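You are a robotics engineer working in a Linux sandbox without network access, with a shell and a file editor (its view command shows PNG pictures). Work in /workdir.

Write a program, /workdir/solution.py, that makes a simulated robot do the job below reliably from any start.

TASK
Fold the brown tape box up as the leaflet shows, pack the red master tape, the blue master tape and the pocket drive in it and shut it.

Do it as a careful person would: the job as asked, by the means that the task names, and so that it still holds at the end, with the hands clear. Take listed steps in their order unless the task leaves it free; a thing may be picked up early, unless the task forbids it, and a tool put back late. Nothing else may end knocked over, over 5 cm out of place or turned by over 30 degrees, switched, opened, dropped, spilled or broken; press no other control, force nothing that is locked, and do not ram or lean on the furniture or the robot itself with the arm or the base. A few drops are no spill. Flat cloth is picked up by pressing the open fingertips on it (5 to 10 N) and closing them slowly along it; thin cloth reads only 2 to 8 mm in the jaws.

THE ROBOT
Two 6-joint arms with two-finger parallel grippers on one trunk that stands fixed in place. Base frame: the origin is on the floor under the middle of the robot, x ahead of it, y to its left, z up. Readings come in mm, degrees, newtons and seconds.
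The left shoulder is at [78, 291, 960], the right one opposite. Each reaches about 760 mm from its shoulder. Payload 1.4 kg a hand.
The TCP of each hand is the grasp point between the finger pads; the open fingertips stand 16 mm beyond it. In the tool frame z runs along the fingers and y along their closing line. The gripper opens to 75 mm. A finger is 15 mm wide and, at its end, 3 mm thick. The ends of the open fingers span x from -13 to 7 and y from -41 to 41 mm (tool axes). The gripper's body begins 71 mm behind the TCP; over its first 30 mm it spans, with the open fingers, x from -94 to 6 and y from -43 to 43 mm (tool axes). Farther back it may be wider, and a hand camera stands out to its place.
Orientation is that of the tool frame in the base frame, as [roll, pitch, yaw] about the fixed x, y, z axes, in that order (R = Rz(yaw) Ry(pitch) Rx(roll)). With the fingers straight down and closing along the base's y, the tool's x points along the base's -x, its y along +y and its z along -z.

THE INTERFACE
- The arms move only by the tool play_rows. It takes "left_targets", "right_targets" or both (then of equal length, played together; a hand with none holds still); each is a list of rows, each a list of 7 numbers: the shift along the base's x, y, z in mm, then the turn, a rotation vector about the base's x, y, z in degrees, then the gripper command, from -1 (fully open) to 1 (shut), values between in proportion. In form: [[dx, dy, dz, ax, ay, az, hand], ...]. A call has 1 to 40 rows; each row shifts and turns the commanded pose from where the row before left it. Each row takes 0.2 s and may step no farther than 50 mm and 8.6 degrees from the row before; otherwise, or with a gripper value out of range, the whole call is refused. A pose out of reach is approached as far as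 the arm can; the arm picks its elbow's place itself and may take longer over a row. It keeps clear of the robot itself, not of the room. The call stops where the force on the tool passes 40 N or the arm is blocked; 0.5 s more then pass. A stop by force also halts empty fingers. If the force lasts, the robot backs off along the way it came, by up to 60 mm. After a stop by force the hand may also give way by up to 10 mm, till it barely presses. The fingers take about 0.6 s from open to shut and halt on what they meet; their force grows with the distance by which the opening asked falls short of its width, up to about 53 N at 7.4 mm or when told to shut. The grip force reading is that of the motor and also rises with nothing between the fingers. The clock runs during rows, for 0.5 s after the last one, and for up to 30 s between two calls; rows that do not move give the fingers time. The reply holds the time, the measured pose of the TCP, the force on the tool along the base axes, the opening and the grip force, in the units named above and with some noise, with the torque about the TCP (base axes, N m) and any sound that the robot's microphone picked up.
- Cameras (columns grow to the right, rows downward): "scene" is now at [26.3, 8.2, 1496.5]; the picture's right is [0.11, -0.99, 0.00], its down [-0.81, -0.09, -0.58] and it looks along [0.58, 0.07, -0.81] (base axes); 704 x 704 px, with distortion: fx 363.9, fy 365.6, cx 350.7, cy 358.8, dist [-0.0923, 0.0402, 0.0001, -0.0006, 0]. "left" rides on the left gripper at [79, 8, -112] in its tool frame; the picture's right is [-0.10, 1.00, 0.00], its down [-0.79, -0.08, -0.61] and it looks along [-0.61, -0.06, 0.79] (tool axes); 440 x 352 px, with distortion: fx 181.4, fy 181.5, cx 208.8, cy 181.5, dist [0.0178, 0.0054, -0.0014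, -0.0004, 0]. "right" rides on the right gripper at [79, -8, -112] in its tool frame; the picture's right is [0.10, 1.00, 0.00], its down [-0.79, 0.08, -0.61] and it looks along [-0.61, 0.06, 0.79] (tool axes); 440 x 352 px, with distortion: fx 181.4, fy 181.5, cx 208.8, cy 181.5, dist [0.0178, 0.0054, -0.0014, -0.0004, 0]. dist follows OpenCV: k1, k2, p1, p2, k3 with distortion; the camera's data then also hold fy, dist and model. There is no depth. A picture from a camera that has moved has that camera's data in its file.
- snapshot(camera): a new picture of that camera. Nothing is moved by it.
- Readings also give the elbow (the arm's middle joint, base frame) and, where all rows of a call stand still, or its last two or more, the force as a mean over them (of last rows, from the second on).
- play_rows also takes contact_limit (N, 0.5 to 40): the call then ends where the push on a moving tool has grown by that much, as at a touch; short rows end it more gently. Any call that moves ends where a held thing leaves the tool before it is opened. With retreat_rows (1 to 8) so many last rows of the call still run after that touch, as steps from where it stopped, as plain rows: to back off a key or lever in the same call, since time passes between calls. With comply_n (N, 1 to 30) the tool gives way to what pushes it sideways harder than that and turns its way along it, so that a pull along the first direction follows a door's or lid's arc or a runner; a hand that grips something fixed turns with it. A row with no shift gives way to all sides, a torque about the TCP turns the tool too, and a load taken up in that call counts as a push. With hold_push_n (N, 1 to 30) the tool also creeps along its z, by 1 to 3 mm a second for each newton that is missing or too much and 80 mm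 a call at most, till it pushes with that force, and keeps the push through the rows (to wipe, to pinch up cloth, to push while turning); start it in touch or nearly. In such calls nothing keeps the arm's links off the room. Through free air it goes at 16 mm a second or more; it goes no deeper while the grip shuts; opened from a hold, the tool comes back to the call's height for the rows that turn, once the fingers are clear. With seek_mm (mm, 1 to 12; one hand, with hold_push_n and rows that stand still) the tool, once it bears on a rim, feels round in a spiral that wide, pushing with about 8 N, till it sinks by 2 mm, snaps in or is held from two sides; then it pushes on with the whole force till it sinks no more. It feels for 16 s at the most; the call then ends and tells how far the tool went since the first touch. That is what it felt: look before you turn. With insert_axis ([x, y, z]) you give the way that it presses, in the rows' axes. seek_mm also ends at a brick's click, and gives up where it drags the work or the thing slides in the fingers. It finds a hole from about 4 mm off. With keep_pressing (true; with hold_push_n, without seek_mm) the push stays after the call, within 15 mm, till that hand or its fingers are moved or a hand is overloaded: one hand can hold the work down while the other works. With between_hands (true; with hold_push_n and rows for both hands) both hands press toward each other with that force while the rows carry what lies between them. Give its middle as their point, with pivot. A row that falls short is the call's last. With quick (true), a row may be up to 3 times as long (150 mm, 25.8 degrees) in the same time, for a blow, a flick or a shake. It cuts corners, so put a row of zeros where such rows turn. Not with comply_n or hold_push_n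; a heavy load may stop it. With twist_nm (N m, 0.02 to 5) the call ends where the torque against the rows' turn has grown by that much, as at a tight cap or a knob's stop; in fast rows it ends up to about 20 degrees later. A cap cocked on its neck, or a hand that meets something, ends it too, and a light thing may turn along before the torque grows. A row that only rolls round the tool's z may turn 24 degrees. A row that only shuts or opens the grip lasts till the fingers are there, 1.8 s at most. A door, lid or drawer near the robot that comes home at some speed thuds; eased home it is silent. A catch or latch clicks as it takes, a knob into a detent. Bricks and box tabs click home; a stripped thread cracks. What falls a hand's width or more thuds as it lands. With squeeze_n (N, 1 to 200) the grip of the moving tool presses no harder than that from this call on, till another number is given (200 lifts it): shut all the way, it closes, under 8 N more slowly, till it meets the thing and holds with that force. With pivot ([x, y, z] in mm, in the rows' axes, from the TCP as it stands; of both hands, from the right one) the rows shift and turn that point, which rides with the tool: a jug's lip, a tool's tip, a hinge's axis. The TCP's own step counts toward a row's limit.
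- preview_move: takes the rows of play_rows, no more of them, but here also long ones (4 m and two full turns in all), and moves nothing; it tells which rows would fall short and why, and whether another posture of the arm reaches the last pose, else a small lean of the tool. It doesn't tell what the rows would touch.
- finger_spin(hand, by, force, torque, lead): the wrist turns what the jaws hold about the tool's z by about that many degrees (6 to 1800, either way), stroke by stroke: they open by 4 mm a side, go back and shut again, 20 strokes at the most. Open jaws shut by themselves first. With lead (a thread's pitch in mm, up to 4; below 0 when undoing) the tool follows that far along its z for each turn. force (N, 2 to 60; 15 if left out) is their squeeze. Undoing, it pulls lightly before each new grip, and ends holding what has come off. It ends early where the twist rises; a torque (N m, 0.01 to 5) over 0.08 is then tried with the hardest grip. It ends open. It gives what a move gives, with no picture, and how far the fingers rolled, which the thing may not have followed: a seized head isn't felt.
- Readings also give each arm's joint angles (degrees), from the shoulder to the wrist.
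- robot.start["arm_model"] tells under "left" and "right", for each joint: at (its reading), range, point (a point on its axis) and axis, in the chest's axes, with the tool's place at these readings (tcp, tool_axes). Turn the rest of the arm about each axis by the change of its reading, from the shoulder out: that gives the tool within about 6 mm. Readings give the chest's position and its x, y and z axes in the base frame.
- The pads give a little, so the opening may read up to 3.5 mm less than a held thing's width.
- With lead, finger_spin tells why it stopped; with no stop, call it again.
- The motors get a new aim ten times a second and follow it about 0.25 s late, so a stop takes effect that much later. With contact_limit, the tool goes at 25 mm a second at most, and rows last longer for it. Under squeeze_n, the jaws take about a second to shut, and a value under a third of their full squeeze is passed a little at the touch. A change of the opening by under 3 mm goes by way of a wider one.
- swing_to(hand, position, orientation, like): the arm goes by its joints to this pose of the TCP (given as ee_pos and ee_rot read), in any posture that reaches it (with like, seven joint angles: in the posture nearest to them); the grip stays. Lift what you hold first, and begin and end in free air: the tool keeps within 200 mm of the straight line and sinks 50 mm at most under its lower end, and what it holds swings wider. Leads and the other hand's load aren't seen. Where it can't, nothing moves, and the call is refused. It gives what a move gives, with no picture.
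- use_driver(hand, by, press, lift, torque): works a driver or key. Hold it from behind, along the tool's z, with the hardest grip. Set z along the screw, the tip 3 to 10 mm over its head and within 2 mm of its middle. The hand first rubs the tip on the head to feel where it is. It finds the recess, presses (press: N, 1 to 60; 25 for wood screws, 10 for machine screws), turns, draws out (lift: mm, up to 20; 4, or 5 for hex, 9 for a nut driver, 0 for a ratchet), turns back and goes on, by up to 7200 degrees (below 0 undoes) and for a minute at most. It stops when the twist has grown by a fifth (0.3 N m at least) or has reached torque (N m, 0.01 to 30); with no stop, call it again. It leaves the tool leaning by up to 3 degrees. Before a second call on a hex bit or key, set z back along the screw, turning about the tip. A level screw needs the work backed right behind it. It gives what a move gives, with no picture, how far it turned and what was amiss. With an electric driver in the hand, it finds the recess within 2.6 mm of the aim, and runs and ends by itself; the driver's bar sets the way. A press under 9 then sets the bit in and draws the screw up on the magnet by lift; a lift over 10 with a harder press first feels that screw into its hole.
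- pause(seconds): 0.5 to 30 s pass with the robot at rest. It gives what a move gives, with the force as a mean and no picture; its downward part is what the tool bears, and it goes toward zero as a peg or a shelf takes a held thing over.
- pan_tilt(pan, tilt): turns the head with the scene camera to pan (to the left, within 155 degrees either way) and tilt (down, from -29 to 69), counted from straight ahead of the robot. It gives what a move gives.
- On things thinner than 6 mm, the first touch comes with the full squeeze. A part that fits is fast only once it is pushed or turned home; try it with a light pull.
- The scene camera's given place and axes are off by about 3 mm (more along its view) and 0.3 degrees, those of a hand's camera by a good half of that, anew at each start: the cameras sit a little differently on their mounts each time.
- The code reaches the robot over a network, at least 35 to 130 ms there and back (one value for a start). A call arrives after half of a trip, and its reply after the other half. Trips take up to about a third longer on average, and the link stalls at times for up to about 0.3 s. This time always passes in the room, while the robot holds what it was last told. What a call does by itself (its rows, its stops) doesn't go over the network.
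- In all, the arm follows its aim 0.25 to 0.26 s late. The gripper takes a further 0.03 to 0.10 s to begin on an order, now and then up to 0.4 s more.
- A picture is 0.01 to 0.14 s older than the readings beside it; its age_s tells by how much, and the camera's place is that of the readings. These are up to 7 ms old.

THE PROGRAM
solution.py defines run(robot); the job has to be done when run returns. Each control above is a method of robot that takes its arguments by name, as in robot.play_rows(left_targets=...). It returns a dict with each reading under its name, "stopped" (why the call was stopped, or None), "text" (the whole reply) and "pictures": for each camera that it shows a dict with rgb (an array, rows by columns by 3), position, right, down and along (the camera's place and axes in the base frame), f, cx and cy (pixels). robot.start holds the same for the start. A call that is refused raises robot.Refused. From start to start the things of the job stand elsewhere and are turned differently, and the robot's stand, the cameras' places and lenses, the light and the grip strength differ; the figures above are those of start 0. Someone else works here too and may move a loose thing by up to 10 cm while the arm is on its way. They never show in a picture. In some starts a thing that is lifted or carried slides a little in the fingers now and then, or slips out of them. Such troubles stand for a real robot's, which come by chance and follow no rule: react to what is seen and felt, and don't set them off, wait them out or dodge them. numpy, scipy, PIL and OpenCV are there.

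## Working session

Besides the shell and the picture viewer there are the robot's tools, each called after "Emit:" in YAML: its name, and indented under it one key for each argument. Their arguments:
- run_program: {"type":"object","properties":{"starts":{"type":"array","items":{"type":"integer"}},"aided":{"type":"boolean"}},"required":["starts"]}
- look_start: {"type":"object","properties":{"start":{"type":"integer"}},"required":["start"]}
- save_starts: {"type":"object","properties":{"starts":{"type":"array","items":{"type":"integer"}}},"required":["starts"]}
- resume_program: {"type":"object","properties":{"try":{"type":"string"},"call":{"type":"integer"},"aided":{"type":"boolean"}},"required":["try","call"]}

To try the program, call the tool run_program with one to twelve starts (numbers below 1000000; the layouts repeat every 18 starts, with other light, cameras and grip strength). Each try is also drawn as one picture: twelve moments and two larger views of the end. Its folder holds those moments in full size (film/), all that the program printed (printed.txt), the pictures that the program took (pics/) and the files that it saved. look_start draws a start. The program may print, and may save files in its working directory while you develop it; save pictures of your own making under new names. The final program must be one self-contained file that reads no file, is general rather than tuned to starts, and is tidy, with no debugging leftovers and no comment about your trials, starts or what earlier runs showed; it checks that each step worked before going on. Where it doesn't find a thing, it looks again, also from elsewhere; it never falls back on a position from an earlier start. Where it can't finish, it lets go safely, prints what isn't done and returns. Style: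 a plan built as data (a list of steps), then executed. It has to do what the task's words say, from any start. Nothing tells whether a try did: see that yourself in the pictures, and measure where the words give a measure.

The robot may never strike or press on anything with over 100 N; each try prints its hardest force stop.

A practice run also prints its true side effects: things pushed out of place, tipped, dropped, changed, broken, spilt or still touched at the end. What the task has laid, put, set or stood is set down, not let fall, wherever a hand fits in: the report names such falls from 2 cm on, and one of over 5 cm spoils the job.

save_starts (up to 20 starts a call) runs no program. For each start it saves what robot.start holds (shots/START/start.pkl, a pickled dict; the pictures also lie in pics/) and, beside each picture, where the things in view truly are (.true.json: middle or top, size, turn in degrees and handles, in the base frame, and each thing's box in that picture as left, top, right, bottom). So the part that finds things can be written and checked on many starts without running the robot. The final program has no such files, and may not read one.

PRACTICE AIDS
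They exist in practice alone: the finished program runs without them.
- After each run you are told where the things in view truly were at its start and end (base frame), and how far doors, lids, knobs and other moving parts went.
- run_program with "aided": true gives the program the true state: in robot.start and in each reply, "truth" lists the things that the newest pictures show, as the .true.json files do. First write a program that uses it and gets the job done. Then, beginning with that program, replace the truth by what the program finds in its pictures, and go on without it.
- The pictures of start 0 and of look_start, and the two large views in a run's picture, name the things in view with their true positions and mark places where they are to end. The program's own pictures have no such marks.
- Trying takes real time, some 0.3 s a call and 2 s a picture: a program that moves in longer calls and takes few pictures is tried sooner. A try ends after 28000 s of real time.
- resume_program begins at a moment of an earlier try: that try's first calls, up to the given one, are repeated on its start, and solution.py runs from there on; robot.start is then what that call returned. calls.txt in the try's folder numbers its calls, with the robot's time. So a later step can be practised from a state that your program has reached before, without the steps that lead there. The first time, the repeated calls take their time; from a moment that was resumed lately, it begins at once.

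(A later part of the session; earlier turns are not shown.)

Emit:
run_program:
  starts: [0,2,5,8,9,13,15,17]
  aided: true

```text
start 0: the program ran to its end; ended at 58 s after 24 calls; force stops 0; side effects: none; picture: runs/040_start0/film.png
truly, at the start (base frame, mm): brown tape box middle [473.0, 196.0, 751.0], turned -17.0 degrees; master tape middle [380.0, -229.0, 758.0], turned -100.0 degrees; brown tape box inside top [474.0, 197.0, 753.0], turned -17.0 degrees; master tape middle [735.0, -81.0, 758.0], turned -60.0 degrees; pocket drive middle [519.0, -97.0, 758.0], turned 22.0 degrees; brown tape box left front ear middle [325.0, 113.0, 751.0], turned to -0.0 degrees (shut 90.0, open 0.0); brown tape box left side middle [361.0, 230.0, 751.0], turned to 0.0 degrees (shut 90.0, open 0.0); brown tape box front wall middle [437.0, 79.0, 751.0], turned to -0.0 degrees (shut 90.0, open 0.0); brown tape box wall top middle [428.0, 51.0, 751.0], turned to 0.0 degrees (shut 90.0, open 0.0); brown tape box inner wall middle [420.0, 24.0, 751.0], turned to 0.0 degrees (shut 90.0, open 0.0); brown tape box left back ear middle [398.0, 347.0, 751.0], turned to 0.0 degrees (shut 90.0, open 0.0); brown tape box back wall middle [509.0, 312.0, 751.0], turned to -0.0 degrees (shut 90.0, open 0.0); brown tape box right front ear middle [548.0, 44.0, 751.0], turned to -0.0 degrees (shut 90.0, open 0.0); brown tape box right side middle [585.0, 161.0, 751.0], turned to 0.0 degrees (shut 90.0, open 0.0); brown tape box left lid wing middle [443.0, 459.0, 751.0], turned to 0.0 degrees (shut 90.0, open 0.0); brown tape box right back ear middle [621.0, 277.0, 751.0], turned to 0.0 degrees (shut 90.0, open 0.0)
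truly, at the end (base frame, mm): brown tape box middle [473.0, 196.0, 751.0], turned -17.0 degrees; master tape middle [380.0, -229.0, 758.0], turned -100.0 degrees; brown tape box inside top [474.0, 197.0, 753.0], turned -17.0 degrees; master tape middle [735.0, -81.0, 758.0], turned -60.0 degrees; pocket drive middle [519.0, -97.0, 758.0], turned 22.0 degrees; brown tape box right front ear middle [548.0, 44.0, 751.0], turned to -0.0 degrees (shut 90.0, open 0.0); brown tape box inner wall middle [420.0, 24.0, 751.0], turned to 0.0 degrees (shut 90.0, open 0.0); brown tape box wall top middle [428.0, 51.0, 751.0], turned to 0.0 degrees (shut 90.0, open 0.0); brown tape box front wall middle [437.0, 79.0, 751.0], turned to -0.0 degrees (shut 90.0, open 0.0); brown tape box right side middle [585.0, 161.0, 751.0], turned to 0.0 degrees (shut 90.0, open 0.0); brown tape box left front ear middle [325.0, 113.0, 751.0], turned to -0.0 degrees (shut 90.0, open 0.0); brown tape box left back ear middle [398.0, 347.0, 751.0], turned to 0.0 degrees (shut 90.0, open 0.0); brown tape box left lid wing middle [443.0, 459.0, 751.0], turned to 0.0 degrees (shut 90.0, open 0.0); brown tape box left side middle [361.0, 230.0, 751.0], turned to 0.0 degrees (shut 90.0, open 0.0); brown tape box right back ear middle [621.0, 277.0, 751.0], turned to 0.0 degrees (shut 90.0, open 0.0); brown tape box back wall middle [509.0, 312.0, 751.0], turned to -0.0 degrees (shut 90.0, open 0.0)
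truly, parts that move: brown tape box left front ear turns from 90 (shut) to 0 (open) degrees: -0 at the start, -0 to -0 on the way, -0 at the end; brown tape box left side turns from 90 (shut) to 0 (open) degrees: 0 at the start, 0 to 0 on the way, 0 at the end; brown tape box front wall turns from 90 (shut) to 0 (open) degrees: -0 at the start, -0 to -0 on the way, -0 at the end; brown tape box wall top turns from 90 (shut) to 0 (open) degrees: 0 at the start, 0 to 0 on the way, 0 at the end; brown tape box inner wall turns from 90 (shut) to 0 (open) degrees: 0 at the start, 0 to 0 on the way, 0 at the end; brown tape box left back ear turns from 90 (shut) to 0 (open) degrees: 0 at the start, 0 to 0 on the way, 0 at the end; brown tape box back wall turns from 90 (shut) to 0 (open) degrees: -0 at the start, -0 to -0 on the way, -0 at the end; brown tape box right front ear turns from 90 (shut) to 0 (open) degrees: -0 at the start, -0 to -0 on the way, -0 at the end

start 2: the program ran to its end; ended at 55 s after 23 calls; force stops 0; side effects: none; picture: runs/040_start2/film.png
truly, at the start (base frame, mm): brown tape box middle [396.0, 18.0, 751.0], turned 31.0 degrees; master tape middle [401.0, -340.0, 758.0], turned -48.0 degrees; brown tape box inside top [395.0, 19.0, 753.0], turned 31.0 degrees; master tape middle [438.0, -197.0, 761.0], turned -91.0 degrees; pocket drive middle [609.0, -185.0, 758.0], turned 33.0 degrees; brown tape box left front ear middle [358.0, -147.0, 751.0], turned to 0.0 degrees (shut 90.0, open 0.0); brown tape box left back ear middle [234.0, 63.0, 751.0], turned to 0.0 degrees (shut 90.0, open 0.0); brown tape box left side middle [295.0, -42.0, 751.0], turned to 0.0 degrees (shut 90.0, open 0.0); brown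 tape box back wall middle [334.0, 123.0, 751.0], turned to -0.0 degrees (shut 90.0, open 0.0); brown tape box left lid wing middle [180.0, 172.0, 751.0], turned to 0.0 degrees (shut 90.0, open 0.0); brown tape box lid middle [274.0, 224.0, 751.0], turned to 0.0 degrees (shut 90.0, open 0.0); brown tape box inner wall middle [488.0, -137.0, 751.0], turned to -0.0 degrees (shut 90.0, open 0.0); brown tape box wall top middle [473.0, -112.0, 752.0], turned to -0.0 degrees (shut 90.0, open 0.0); brown tape box front wall middle [459.0, -87.0, 752.0], turned to 0.0 degrees (shut 90.0, open 0.0); brown tape box right back ear middle [435.0, 182.0, 751.0], turned to 0.0 degrees (shut 90.0, open 0.0); brown tape box right side middle [497.0, 78.0, 752.0], turned to -0.0 degrees (shut 90.0, open 0.0)
truly, at the end (base frame, mm): brown tape box middle [396.0, 18.0, 751.0], turned 31.0 degrees; master tape middle [401.0, -340.0, 758.0], turned -48.0 degrees; brown tape box inside top [395.0, 19.0, 753.0], turned 31.0 degrees; master tape middle [438.0, -197.0, 761.0], turned -91.0 degrees; pocket drive middle [609.0, -185.0, 758.0], turned 33.0 degrees; brown tape box inner wall middle [488.0, -137.0, 751.0], turned to -0.0 degrees (shut 90.0, open 0.0); brown tape box wall top middle [473.0, -112.0, 752.0], turned to -0.0 degrees (shut 90.0, open 0.0); brown tape box front wall middle [459.0, -87.0, 752.0], turned to 0.0 degrees (shut 90.0, open 0.0); brown tape box right front ear middle [559.0, -28.0, 752.0], turned to -0.0 degrees (shut 90.0, open 0.0); brown tape box left front ear middle [358.0, -147.0, 751.0], turned to 0.0 degrees (shut 90.0, open 0.0); brown tape box lid flap middle [217.0, 320.0, 751.0], turned to 0.0 degrees (shut 90.0, open 0.0); brown tape box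 right side middle [497.0, 78.0, 752.0], turned to -0.0 degrees (shut 90.0, open 0.0); channel two arm button middle [858.0, -301.0, 773.0], slid to -0.0 (shut 0.0, open 2.0); brown tape box left side middle [295.0, -42.0, 751.0], turned to 0.0 degrees (shut 90.0, open 0.0); channel three arm button middle [858.0, -337.0, 773.0], slid to -0.0 (shut 0.0, open 2.0); mobile phone middle [755.0, -464.0, 757.0], turned -2.0 degrees
truly, parts that move: brown tape box left front ear turns from 90 (shut) to 0 (open) degrees: 0 at the start, 0 to 0 on the way, 0 at the end; brown tape box left back ear turns from 90 (shut) to 0 (open) degrees: 0 at the start, 0 to 0 on the way, 0 at the end; brown tape box left side turns from 90 (shut) to 0 (open) degrees: 0 at the start, 0 to 0 on the way, 0 at the end; brown tape box back wall turns from 90 (shut) to 0 (open) degrees: -0 at the start, -0 to -0 on the way, -0 at the end; brown tape box left lid wing turns from 90 (shut) to 0 (open) degrees: 0 at the start, 0 to 0 on the way, 0 at the end; brown tape box lid turns from 90 (shut) to 0 (open) degrees: 0 at the start, 0 to 0 on the way, 0 at the end; brown tape box inner wall turns from 90 (shut) to 0 (open) degrees: -0 at the start, -0 to -0 on the way, -0 at the end; brown tape box wall top turns from 90 (shut) to 0 (open) degrees: -0 at the start, -0 to -0 on the way, -0 at the end

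start 5: the program ran to its end; ended at 49 s after 23 calls; force stops 0; side effects: none; picture: runs/040_start5/film.png
truly, at the start (base frame, mm): brown tape box middle [461.0, 178.0, 751.0], turned -19.0 degrees; master tape middle [380.0, -98.0, 758.0], turned 16.0 degrees; brown tape box inside top [461.0, 180.0, 753.0], turned -19.0 degrees; master tape middle [622.0, -43.0, 758.0], turned -172.0 degrees; pocket drive middle [559.0, -134.0, 758.0], turned -16.0 degrees; brown tape box left side middle [350.0, 217.0, 751.0], turned to 0.0 degrees (shut 90.0, open 0.0); brown tape box left back ear middle [390.0, 332.0, 751.0], turned to 0.0 degrees (shut 90.0, open 0.0); brown tape box left front ear middle [310.0, 101.0, 751.0], turned to -0.0 degrees (shut 90.0, open 0.0); brown tape box back wall middle [501.0, 294.0, 751.0], turned to -0.0 degrees (shut 90.0, open 0.0); brown tape box front wall middle [420.0, 63.0, 751.0], turned to -0.0 degrees (shut 90.0, open 0.0); brown tape box wall top middle [411.0, 36.0, 751.0], turned to 0.0 degrees (shut 90.0, open 0.0); brown tape box left lid wing middle [439.0, 443.0, 751.0], turned to 0.0 degrees (shut 90.0, open 0.0); brown tape box right side middle [571.0, 140.0, 751.0], turned to 0.0 degrees (shut 90.0, open 0.0); brown tape box inner wall middle [402.0, 9.0, 751.0], turned to 0.0 degrees (shut 90.0, open 0.0); brown tape box lid middle [539.0, 404.0, 751.0], turned to 0.0 degrees (shut 90.0, open 0.0); brown tape box right back ear middle [611.0, 255.0, 751.0], turned to 0.0 degrees (shut 90.0, open 0.0)
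truly, at the end (base frame, mm): brown tape box middle [461.0, 178.0, 751.0], turned -19.0 degrees; master tape middle [380.0, -98.0, 758.0], turned 16.0 degrees; brown tape box inside top [461.0, 180.0, 753.0], turned -19.0 degrees; master tape middle [622.0, -43.0, 758.0], turned -172.0 degrees; pocket drive middle [559.0, -134.0, 758.0], turned -16.0 degrees; brown tape box right front ear middle [531.0, 24.0, 751.0], turned to -0.0 degrees (shut 90.0, open 0.0); brown tape box inner wall middle [402.0, 9.0, 751.0], turned to 0.0 degrees (shut 90.0, open 0.0); brown tape box wall top middle [411.0, 36.0, 751.0], turned to 0.0 degrees (shut 90.0, open 0.0); brown tape box front wall middle [420.0, 63.0, 751.0], turned to -0.0 degrees (shut 90.0, open 0.0); brown tape box right side middle [571.0, 140.0, 751.0], turned to 0.0 degrees (shut 90.0, open 0.0); brown tape box left back ear middle [390.0, 332.0, 751.0], turned to 0.0 degrees (shut 90.0, open 0.0); brown tape box left lid wing middle [439.0, 443.0, 751.0], turned to 0.0 degrees (shut 90.0, open 0.0); brown tape box left front ear middle [310.0, 101.0, 751.0], turned to -0.0 degrees (shut 90.0, open 0.0); brown tape box left side middle [350.0, 217.0, 751.0], turned to 0.0 degrees (shut 90.0, open 0.0); brown tape box right back ear middle [611.0, 255.0, 751.0], turned to 0.0 degrees (shut 90.0, open 0.0); brown tape box back wall middle [501.0, 294.0, 751.0], turned to -0.0 degrees (shut 90.0, open 0.0)
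truly, parts that move: brown tape box left side turns from 90 (shut) to 0 (open) degrees: 0 at the start, 0 to 0 on the way, 0 at the end; brown tape box left back ear turns from 90 (shut) to 0 (open) degrees: 0 at the start, 0 to 0 on the way, 0 at the end; brown tape box left front ear turns from 90 (shut) to 0 (open) degrees: -0 at the start, -0 to -0 on the way, -0 at the end; brown tape box back wall turns from 90 (shut) to 0 (open) degrees: -0 at the start, -0 to -0 on the way, -0 at the end; brown tape box front wall turns from 90 (shut) to 0 (open) degrees: -0 at the start, -0 to -0 on the way, -0 at the end; brown tape box wall top turns from 90 (shut) to 0 (open) degrees: 0 at the start, 0 to 0 on the way, 0 at the end; brown tape box left lid wing turns from 90 (shut) to 0 (open) degrees: 0 at the start, 0 to 0 on the way, 0 at the end; brown tape box right side turns from 90 (shut) to 0 (open) degrees: 0 at the start, 0 to 0 on the way, 0 at the end

start 8: the program ran to its end; ended at 47 s after 23 calls; force stops 0; side effects: none; picture: runs/040_start8/film.png
truly, at the start (base frame, mm): brown tape box middle [341.0, 257.0, 751.0], turned 13.0 degrees; master tape middle [255.0, -68.0, 758.0], turned -76.0 degrees; brown tape box inside top [340.0, 258.0, 753.0], turned 13.0 degrees; master tape middle [389.0, -7.0, 758.0], turned 40.0 degrees; pocket drive middle [542.0, -41.0, 758.0], turned 97.0 degrees; brown tape box left front ear middle [253.0, 112.0, 751.0], turned to -0.0 degrees (shut 90.0, open 0.0); brown tape box inner wall middle [380.0, 82.0, 751.0], turned to -0.0 degrees (shut 90.0, open 0.0); brown tape box wall top middle [374.0, 109.0, 751.0], turned to -0.0 degrees (shut 90.0, open 0.0); brown tape box front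 wall middle [367.0, 137.0, 751.0], turned to -0.0 degrees (shut 90.0, open 0.0); brown tape box left side middle [226.0, 231.0, 751.0], turned to 0.0 degrees (shut 90.0, open 0.0); brown tape box back wall middle [314.0, 376.0, 751.0], turned to -0.0 degrees (shut 90.0, open 0.0); brown tape box right side middle [455.0, 282.0, 751.0], turned to 0.0 degrees (shut 90.0, open 0.0); brown tape box left back ear middle [200.0, 350.0, 751.0], turned to 0.0 degrees (shut 90.0, open 0.0); brown tape box right back ear middle [428.0, 401.0, 751.0], turned to 0.0 degrees (shut 90.0, open 0.0); brown tape box right front ear middle [482.0, 163.0, 751.0], turned to -0.0 degrees (shut 90.0, open 0.0); brown tape box lid middle [288.0, 490.0, 751.0], turned to 0.0 degrees (shut 90.0, open 0.0)
truly, at the end (base frame, mm): brown tape box middle [341.0, 257.0, 751.0], turned 13.0 degrees; master tape middle [255.0, -68.0, 758.0], turned -76.0 degrees; brown tape box inside top [340.0, 258.0, 753.0], turned 13.0 degrees; master tape middle [389.0, -7.0, 758.0], turned 40.0 degrees; pocket drive middle [542.0, -41.0, 758.0], turned 97.0 degrees; brown tape box inner wall middle [380.0, 82.0, 751.0], turned to -0.0 degrees (shut 90.0, open 0.0); brown tape box right front ear middle [482.0, 163.0, 751.0], turned to -0.0 degrees (shut 90.0, open 0.0); brown tape box wall top middle [374.0, 109.0, 751.0], turned to -0.0 degrees (shut 90.0, open 0.0); brown tape box left lid wing middle [183.0, 470.0, 751.0], turned to 0.0 degrees (shut 90.0, open 0.0); brown tape box front wall middle [367.0, 137.0, 751.0], turned to -0.0 degrees (shut 90.0, open 0.0); brown tape box left back ear middle [200.0, 350.0, 751.0], turned to 0.0 degrees (shut 90.0, open 0.0); brown tape box lid middle [288.0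, 490.0, 751.0], turned to 0.0 degrees (shut 90.0, open 0.0); brown tape box back wall middle [314.0, 376.0, 751.0], turned to -0.0 degrees (shut 90.0, open 0.0); brown tape box lid flap middle [264.0, 600.0, 751.0], turned to 0.0 degrees (shut 90.0, open 0.0); brown tape box left side middle [226.0, 231.0, 751.0], turned to 0.0 degrees (shut 90.0, open 0.0); brown tape box left front ear middle [253.0, 112.0, 751.0], turned to -0.0 degrees (shut 90.0, open 0.0)
truly, parts that move: brown tape box left front ear turns from 90 (shut) to 0 (open) degrees: -0 at the start, -0 to -0 on the way, -0 at the end; brown tape box inner wall turns from 90 (shut) to 0 (open) degrees: -0 at the start, -0 to -0 on the way, -0 at the end; brown tape box wall top turns from 90 (shut) to 0 (open) degrees: -0 at the start, -0 to -0 on the way, -0 at the end; brown tape box front wall turns from 90 (shut) to 0 (open) degrees: -0 at the start, -0 to -0 on the way, -0 at the end; brown tape box left side turns from 90 (shut) to 0 (open) degrees: 0 at the start, 0 to 0 on the way, 0 at the end; brown tape box back wall turns from 90 (shut) to 0 (open) degrees: -0 at the start, -0 to -0 on the way, -0 at the end; brown tape box right side turns from 90 (shut) to 0 (open) degrees: 0 at the start, 0 to 0 on the way, 0 at the end; brown tape box left back ear turns from 90 (shut) to 0 (open) degrees: 0 at the start, 0 to 0 on the way, 0 at the end

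start 9: the program ran to its end; ended at 49 s after 23 calls; force stops 0; side effects: none; picture: runs/040_start9/film.png
truly, at the start (base frame, mm): brown tape box middle [299.0, 153.0, 751.0], turned -14.0 degrees; master tape middle [229.0, -148.0, 758.0], turned -53.0 degrees; brown tape box inside top [300.0, 154.0, 753.0], turned -14.0 degrees; master tape middle [291.0, -273.0, 758.0], turned -155.0 degrees; pocket drive middle [460.0, -122.0, 758.0], turned -17.0 degrees; brown tape box front wall middle [270.0, 34.0, 751.0], turned to -0.0 degrees (shut 90.0, open 0.0); brown tape box right side middle [413.0, 125.0, 751.0], turned to 0.0 degrees (shut 90.0, open 0.0); brown tape box wall top middle [263.0, 6.0, 751.0], turned to -0.0 degrees (shut 90.0, open 0.0); brown tape box right front ear middle [384.0, 6.0, 751.0], turned to -0.0 degrees (shut 90.0, open 0.0); brown tape box left side middle [185.0, 181.0, 751.0], turned to 0.0 degrees (shut 90.0, open 0.0); brown tape box inner wall middle [256.0, -22.0, 751.0], turned to 0.0 degrees (shut 90.0, open 0.0); brown tape box back wall middle [328.0, 271.0, 751.0], turned to -0.0 degrees (shut 90.0, open 0.0); brown tape box left front ear middle [156.0, 61.0, 751.0], turned to -0.0 degrees (shut 90.0, open 0.0); brown tape box right back ear middle [442.0, 243.0, 751.0], turned to 0.0 degrees (shut 90.0, open 0.0); brown tape box left back ear middle [215.0, 299.0, 751.0], turned to 0.0 degrees (shut 90.0, open 0.0); brown tape box lid middle [356.0, 385.0, 751.0], turned to 0.0 degrees (shut 90.0, open 0.0)
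truly, at the end (base frame, mm): brown tape box middle [299.0, 153.0, 751.0], turned -14.0 degrees; master tape middle [229.0, -148.0, 758.0], turned -53.0 degrees; brown tape box inside top [300.0, 154.0, 753.0], turned -14.0 degrees; master tape middle [291.0, -273.0, 758.0], turned -155.0 degrees; pocket drive middle [460.0, -122.0, 758.0], turned -17.0 degrees; brown tape box right front ear middle [384.0, 6.0, 751.0], turned to -0.0 degrees (shut 90.0, open 0.0); brown tape box inner wall middle [256.0, -22.0, 751.0], turned to 0.0 degrees (shut 90.0, open 0.0); brown tape box wall top middle [263.0, 6.0, 751.0], turned to -0.0 degrees (shut 90.0, open 0.0); brown tape box front wall middle [270.0, 34.0, 751.0], turned to -0.0 degrees (shut 90.0, open 0.0); brown tape box left lid wing middle [253.0, 414.0, 751.0], turned to 0.0 degrees (shut 90.0, open 0.0); brown tape box right side middle [413.0, 125.0, 751.0], turned to 0.0 degrees (shut 90.0, open 0.0); brown tape box left back ear middle [215.0, 299.0, 751.0], turned to 0.0 degrees (shut 90.0, open 0.0); brown tape box lid middle [356.0, 385.0, 751.0], turned to 0.0 degrees (shut 90.0, open 0.0); brown tape box lid flap middle [383.0, 494.0, 751.0], turned to 0.0 degrees (shut 90.0, open 0.0); brown tape box back wall middle [328.0, 271.0, 751.0], turned to -0.0 degrees (shut 90.0, open 0.0); brown tape box left side middle [185.0, 181.0, 751.0], turned to 0.0 degrees (shut 90.0, open 0.0)
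truly, parts that move: brown tape box front wall turns from 90 (shut) to 0 (open) degrees: -0 at the start, -0 to -0 on the way, -0 at the end; brown tape box right side turns from 90 (shut) to 0 (open) degrees: 0 at the start, 0 to 0 on the way, 0 at the end; brown tape box wall top turns from 90 (shut) to 0 (open) degrees: -0 at the start, -0 to -0 on the way, -0 at the end; brown tape box right front ear turns from 90 (shut) to 0 (open) degrees: -0 at the start, -0 to -0 on the way, -0 at the end; brown tape box left side turns from 90 (shut) to 0 (open) degrees: 0 at the start, 0 to 0 on the way, 0 at the end; brown tape box inner wall turns from 90 (shut) to 0 (open) degrees: 0 at the start, 0 to 0 on the way, 0 at the end; brown tape box back wall turns from 90 (shut) to 0 (open) degrees: -0 at the start, -0 to -0 on the way, -0 at the end; brown tape box left front ear turns from 90 (shut) to 0 (open) degrees: -0 at the start, -0 to -0 on the way, -0 at the end

start 13: the program ran to its end; ended at 51 s after 23 calls; force stops 0; side effects: none; picture: runs/040_start13/film.png
truly, at the start (base frame, mm): brown tape box middle [535.0, 28.0, 752.0], turned 28.0 degrees; master tape middle [396.0, -310.0, 758.0], turned 153.0 degrees; brown tape box inside top [534.0, 29.0, 753.0], turned 28.0 degrees; master tape middle [507.0, -436.0, 758.0], turned 161.0 degrees; pocket drive middle [591.0, -269.0, 758.0], turned -122.0 degrees; brown tape box left back ear middle [374.0, 79.0, 752.0], turned to -0.0 degrees (shut 90.0, open 0.0); brown tape box left side middle [432.0, -28.0, 752.0], turned to -0.0 degrees (shut 90.0, open 0.0); brown tape box left lid wing middle [326.0, 191.0, 751.0], turned to 0.0 degrees (shut 90.0, open 0.0);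 brown tape box back wall middle [477.0, 135.0, 752.0], turned to -0.1 degrees (shut 90.0, open 0.0); brown tape box left front ear middle [490.0, -136.0, 752.0], turned to 0.0 degrees (shut 90.0, open 0.0); brown tape box lid middle [422.0, 238.0, 751.0], turned to 0.1 degrees (shut 90.0, open 0.0); brown tape box front wall middle [593.0, -80.0, 752.0], turned to 0.0 degrees (shut 90.0, open 0.0); brown tape box lid flap middle [368.0, 337.0, 751.0], turned to -0.0 degrees (shut 90.0, open 0.0); brown tape box wall top middle [607.0, -105.0, 752.0], turned to 0.0 degrees (shut 90.0, open 0.0); brown tape box right back ear middle [580.0, 191.0, 752.0], turned to -0.0 degrees (shut 90.0, open 0.0); brown tape box inner wall middle [620.0, -130.0, 752.0], turned to 0.0 degrees (shut 90.0, open 0.0)
truly, at the end (base frame, mm): brown tape box middle [535.0, 28.0, 752.0], turned 28.0 degrees; master tape middle [396.0, -310.0, 758.0], turned 153.0 degrees; brown tape box inside top [534.0, 29.0, 753.0], turned 28.0 degrees; master tape middle [507.0, -436.0, 758.0], turned 161.0 degrees; pocket drive middle [591.0, -269.0, 758.0], turned -122.0 degrees; brown tape box inner wall middle [620.0, -130.0, 752.0], turned to 0.0 degrees (shut 90.0, open 0.0); brown tape box wall top middle [607.0, -105.0, 752.0], turned to 0.0 degrees (shut 90.0, open 0.0); brown tape box left front ear middle [490.0, -136.0, 752.0], turned to 0.0 degrees (shut 90.0, open 0.0); brown tape box front wall middle [593.0, -80.0, 752.0], turned to 0.0 degrees (shut 90.0, open 0.0); brown tape box right front ear middle [696.0, -24.0, 752.0], turned to 0.0 degrees (shut 90.0, open 0.0); brown tape box left side middle [432.0, -28.0, 752.0], turned to -0.0 degrees (shut 90.0, open 0.0); brown tape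 box lid flap middle [368.0, 337.0, 751.0], turned to -0.0 degrees (shut 90.0, open 0.0); mobile phone middle [855.0, -514.0, 757.0], turned -2.0 degrees; brown tape box right side middle [638.0, 83.0, 752.0], turned to -0.0 degrees (shut 90.0, open 0.0); channel one arm button middle [958.0, -316.0, 773.0], slid to -0.0 (shut 0.0, open 2.0); brown tape box left lid wing middle [326.0, 191.0, 751.0], turned to 0.0 degrees (shut 90.0, open 0.0)
truly, parts that move: brown tape box left back ear turns from 90 (shut) to 0 (open) degrees: -0 at the start, -0 to -0 on the way, -0 at the end; brown tape box left side turns from 90 (shut) to 0 (open) degrees: -0 at the start, -0 to -0 on the way, -0 at the end; brown tape box left lid wing turns from 90 (shut) to 0 (open) degrees: 0 at the start, 0 to 0 on the way, 0 at the end; brown tape box back wall turns from 90 (shut) to 0 (open) degrees: -0.1 at the start, -0.1 to -0.1 on the way, -0.1 at the end; brown tape box left front ear turns from 90 (shut) to 0 (open) degrees: 0 at the start, 0 to 0 on the way, 0 at the end; brown tape box lid turns from 90 (shut) to 0 (open) degrees: 0.1 at the start, 0.1 to 0.1 on the way, 0.1 at the end; brown tape box front wall turns from 90 (shut) to 0 (open) degrees: 0 at the start, 0 to 0 on the way, 0 at the end; brown tape box lid flap turns from 90 (shut) to 0 (open) degrees: -0 at the start, -0 to -0 on the way, -0 at the end

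start 15: the program ran to its end; ended at 57 s after 23 calls; force stops 0; side effects: none; picture: runs/040_start15/film.png
truly, at the start (base frame, mm): brown tape box middle [537.0, 145.0, 751.0], turned 27.0 degrees; master tape middle [456.0, -270.0, 758.0], turned -42.0 degrees; brown tape box inside top [537.0, 146.0, 753.0], turned 27.0 degrees; master tape middle [650.0, -115.0, 758.0], turned -119.0 degrees; pocket drive middle [450.0, -161.0, 758.0], turned 171.0 degrees; brown tape box left back ear middle [378.0, 199.0, 751.0], turned to 0.0 degrees (shut 90.0, open 0.0); brown tape box left side middle [433.0, 91.0, 751.0], turned to 0.0 degrees (shut 90.0, open 0.0); brown tape box left front ear middle [490.0, -18.0, 751.0], turned to -0.0 degrees (shut 90.0, open 0.0); brown tape box left lid wing middle [331.0, 311.0, 751.0], turned to 0.0 degrees (shut 90.0, open 0.0); brown tape box back wall middle [481.0, 253.0, 751.0], turned to -0.0 degrees (shut 90.0, open 0.0); brown tape box lid middle [427.0, 357.0, 751.0], turned to 0.0 degrees (shut 90.0, open 0.0); brown tape box front wall middle [594.0, 36.0, 751.0], turned to -0.0 degrees (shut 90.0, open 0.0); brown tape box wall top middle [607.0, 11.0, 751.0], turned to -0.0 degrees (shut 90.0, open 0.0); brown tape box inner wall middle [620.0, -15.0, 751.0], turned to -0.0 degrees (shut 90.0, open 0.0); brown tape box right back ear middle [585.0, 307.0, 751.0], turned to 0.0 degrees (shut 90.0, open 0.0); brown tape box right side middle [641.0, 199.0, 751.0], turned to 0.0 degrees (shut 90.0, open 0.0)
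truly, at the end (base frame, mm): brown tape box middle [537.0, 145.0, 751.0], turned 27.0 degrees; master tape middle [456.0, -270.0, 758.0], turned -42.0 degrees; brown tape box inside top [537.0, 146.0, 753.0], turned 27.0 degrees; master tape middle [650.0, -115.0, 758.0], turned -119.0 degrees; pocket drive middle [450.0, -161.0, 758.0], turned 171.0 degrees; brown tape box left front ear middle [490.0, -18.0, 751.0], turned to -0.0 degrees (shut 90.0, open 0.0); brown tape box inner wall middle [620.0, -15.0, 751.0], turned to -0.0 degrees (shut 90.0, open 0.0); brown tape box wall top middle [607.0, 11.0, 751.0], turned to -0.0 degrees (shut 90.0, open 0.0); brown tape box front wall middle [594.0, 36.0, 751.0], turned to -0.0 degrees (shut 90.0, open 0.0); brown tape box left side middle [433.0, 91.0, 751.0], turned to 0.0 degrees (shut 90.0, open 0.0); brown tape box left lid wing middle [331.0, 311.0, 751.0], turned to 0.0 degrees (shut 90.0, open 0.0); brown tape box lid flap middle [376.0, 457.0, 751.0], turned to 0.0 degrees (shut 90.0, open 0.0); brown tape box lid middle [427.0, 357.0, 751.0], turned to 0.0 degrees (shut 90.0, open 0.0); brown tape box right front ear middle [698.0, 90.0, 751.0], turned to -0.0 degrees (shut 90.0, open 0.0); brown tape box left back ear middle [378.0, 199.0, 751.0], turned to 0.0 degrees (shut 90.0, open 0.0); brown tape box right lid wing middle [521.0, 409.0, 751.0], turned to 0.0 degrees (shut 90.0, open 0.0)
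truly, parts that move: brown tape box left back ear turns from 90 (shut) to 0 (open) degrees: 0 at the start, 0 to 0 on the way, 0 at the end; brown tape box left side turns from 90 (shut) to 0 (open) degrees: 0 at the start, 0 to 0 on the way, 0 at the end; brown tape box left front ear turns from 90 (shut) to 0 (open) degrees: -0 at the start, -0 to -0 on the way, -0 at the end; brown tape box left lid wing turns from 90 (shut) to 0 (open) degrees: 0 at the start, 0 to 0 on the way, 0 at the end; brown tape box back wall turns from 90 (shut) to 0 (open) degrees: -0 at the start, -0 to -0 on the way, -0 at the end; brown tape box lid turns from 90 (shut) to 0 (open) degrees: 0 at the start, 0 to 0 on the way, 0 at the end; brown tape box front wall turns from 90 (shut) to 0 (open) degrees: -0 at the start, -0 to -0 on the way, -0 at the end; brown tape box wall top turns from 90 (shut) to 0 (open) degrees: -0 at the start, -0 to -0 on the way, -0 at the end

start 17: the program ran to its end; ended at 49 s after 23 calls; force stops 0; side effects: none; picture: runs/040_start17/film.png
truly, at the start (base frame, mm): brown tape box middle [497.0, 71.0, 751.0], turned 4.0 degrees; master tape middle [485.0, -302.0, 758.0], turned -7.0 degrees; brown tape box inside top [496.0, 73.0, 753.0], turned 4.0 degrees; master tape middle [592.0, -222.0, 758.0], turned 120.0 degrees; pocket drive middle [731.0, -131.0, 758.0], turned 126.0 degrees; brown tape box left side middle [380.0, 63.0, 751.0], turned to 0.0 degrees (shut 90.0, open 0.0); brown tape box left back ear middle [372.0, 185.0, 751.0], turned to 0.0 degrees (shut 90.0, open 0.0); brown tape box left front ear middle [388.0, -59.0, 751.0], turned to -0.0 degrees (shut 90.0, open 0.0); brown tape box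 inner wall middle [509.0, -108.0, 751.0], turned to 0.0 degrees (shut 90.0, open 0.0); brown tape box back wall middle [488.0, 193.0, 751.0], turned to -0.0 degrees (shut 90.0, open 0.0); brown tape box left lid wing middle [373.0, 306.0, 751.0], turned to 0.0 degrees (shut 90.0, open 0.0); brown tape box wall top middle [507.0, -79.0, 751.0], turned to -0.0 degrees (shut 90.0, open 0.0); brown tape box front wall middle [505.0, -51.0, 751.0], turned to -0.0 degrees (shut 90.0, open 0.0); brown tape box lid middle [480.0, 310.0, 751.0], turned to 0.0 degrees (shut 90.0, open 0.0); brown tape box right side middle [613.0, 79.0, 751.0], turned to 0.0 degrees (shut 90.0, open 0.0); brown tape box right back ear middle [605.0, 201.0, 751.0], turned to 0.0 degrees (shut 90.0, open 0.0)
truly, at the end (base frame, mm): brown tape box middle [497.0, 71.0, 751.0], turned 4.0 degrees; master tape middle [485.0, -302.0, 758.0], turned -7.0 degrees; brown tape box inside top [496.0, 73.0, 753.0], turned 4.0 degrees; master tape middle [592.0, -222.0, 758.0], turned 120.0 degrees; pocket drive middle [731.0, -131.0, 758.0], turned 126.0 degrees; brown tape box right front ear middle [622.0, -43.0, 751.0], turned to -0.0 degrees (shut 90.0, open 0.0); brown tape box inner wall middle [509.0, -108.0, 751.0], turned to 0.0 degrees (shut 90.0, open 0.0); brown tape box wall top middle [507.0, -79.0, 751.0], turned to -0.0 degrees (shut 90.0, open 0.0); brown tape box front wall middle [505.0, -51.0, 751.0], turned to -0.0 degrees (shut 90.0, open 0.0); brown tape box right side middle [613.0, 79.0, 751.0], turned to 0.0 degrees (shut 90.0, open 0.0); channel one arm button middle [1008.0, -216.0, 773.0], slid to -0.0 (shut 0.0, open 2.0); brown tape box left lid wing middle [373.0,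 306.0, 751.0], turned to 0.0 degrees (shut 90.0, open 0.0); brown tape box left front ear middle [388.0, -59.0, 751.0], turned to -0.0 degrees (shut 90.0, open 0.0); mobile phone middle [905.0, -414.0, 757.0], turned -2.0 degrees; channel one fader middle [1053.0, -216.0, 780.0], slid to 12.0 (shut 0.0, open 100.0); channel two fader middle [1047.0, -251.0, 779.0], slid to 6.0 (shut 0.0, open 100.0)
truly, parts that move: brown tape box left side turns from 90 (shut) to 0 (open) degrees: 0 at the start, 0 to 0 on the way, 0 at the end; brown tape box left back ear turns from 90 (shut) to 0 (open) degrees: 0 at the start, 0 to 0 on the way, 0 at the end; brown tape box left front ear turns from 90 (shut) to 0 (open) degrees: -0 at the start, -0 to -0 on the way, -0 at the end; brown tape box inner wall turns from 90 (shut) to 0 (open) degrees: 0 at the start, 0 to 0 on the way, 0 at the end; brown tape box back wall turns from 90 (shut) to 0 (open) degrees: -0 at the start, -0 to -0 on the way, -0 at the end; brown tape box left lid wing turns from 90 (shut) to 0 (open) degrees: 0 at the start, 0 to 0 on the way, 0 at the end; brown tape box wall top turns from 90 (shut) to 0 (open) degrees: -0 at the start, -0 to -0 on the way, -0 at the end; brown tape box front wall turns from 90 (shut) to 0 (open) degrees: -0 at the start, -0 to -0 on the way, -0 at the end
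```

```bash
cd /workdir; cat > /tmp/m.py <<'E'
import pickle,cv2,numpy as np,glob
S=[0,2,5,8,9,13,15,17];D={s:pickle.load(open(f'runs/040_start{s}/data.pkl','rb')) for s in S}
g=lambda a:((a/255.)**.7*255).astype('uint8')
rows=[np.hstack([g(D[s][0]['pic']['rgb'][220:520,90:560]) for s in S[i:i+4]]) for i in(0,4)]
cv2.imwrite('pics/a.png',np.vstack(rows)[:,:,::-1])
rows=[np.hstack([g(D[s][k]['pic']['rgb'][::-1,::-1]) for k in(1,2,5,8)]) for s in(0,9,15)]
cv2.imwrite('pics/c.png',np.vstack(rows)[:,:,::-1])
E
python3 /tmp/m.py
```

```text
(no output)
```

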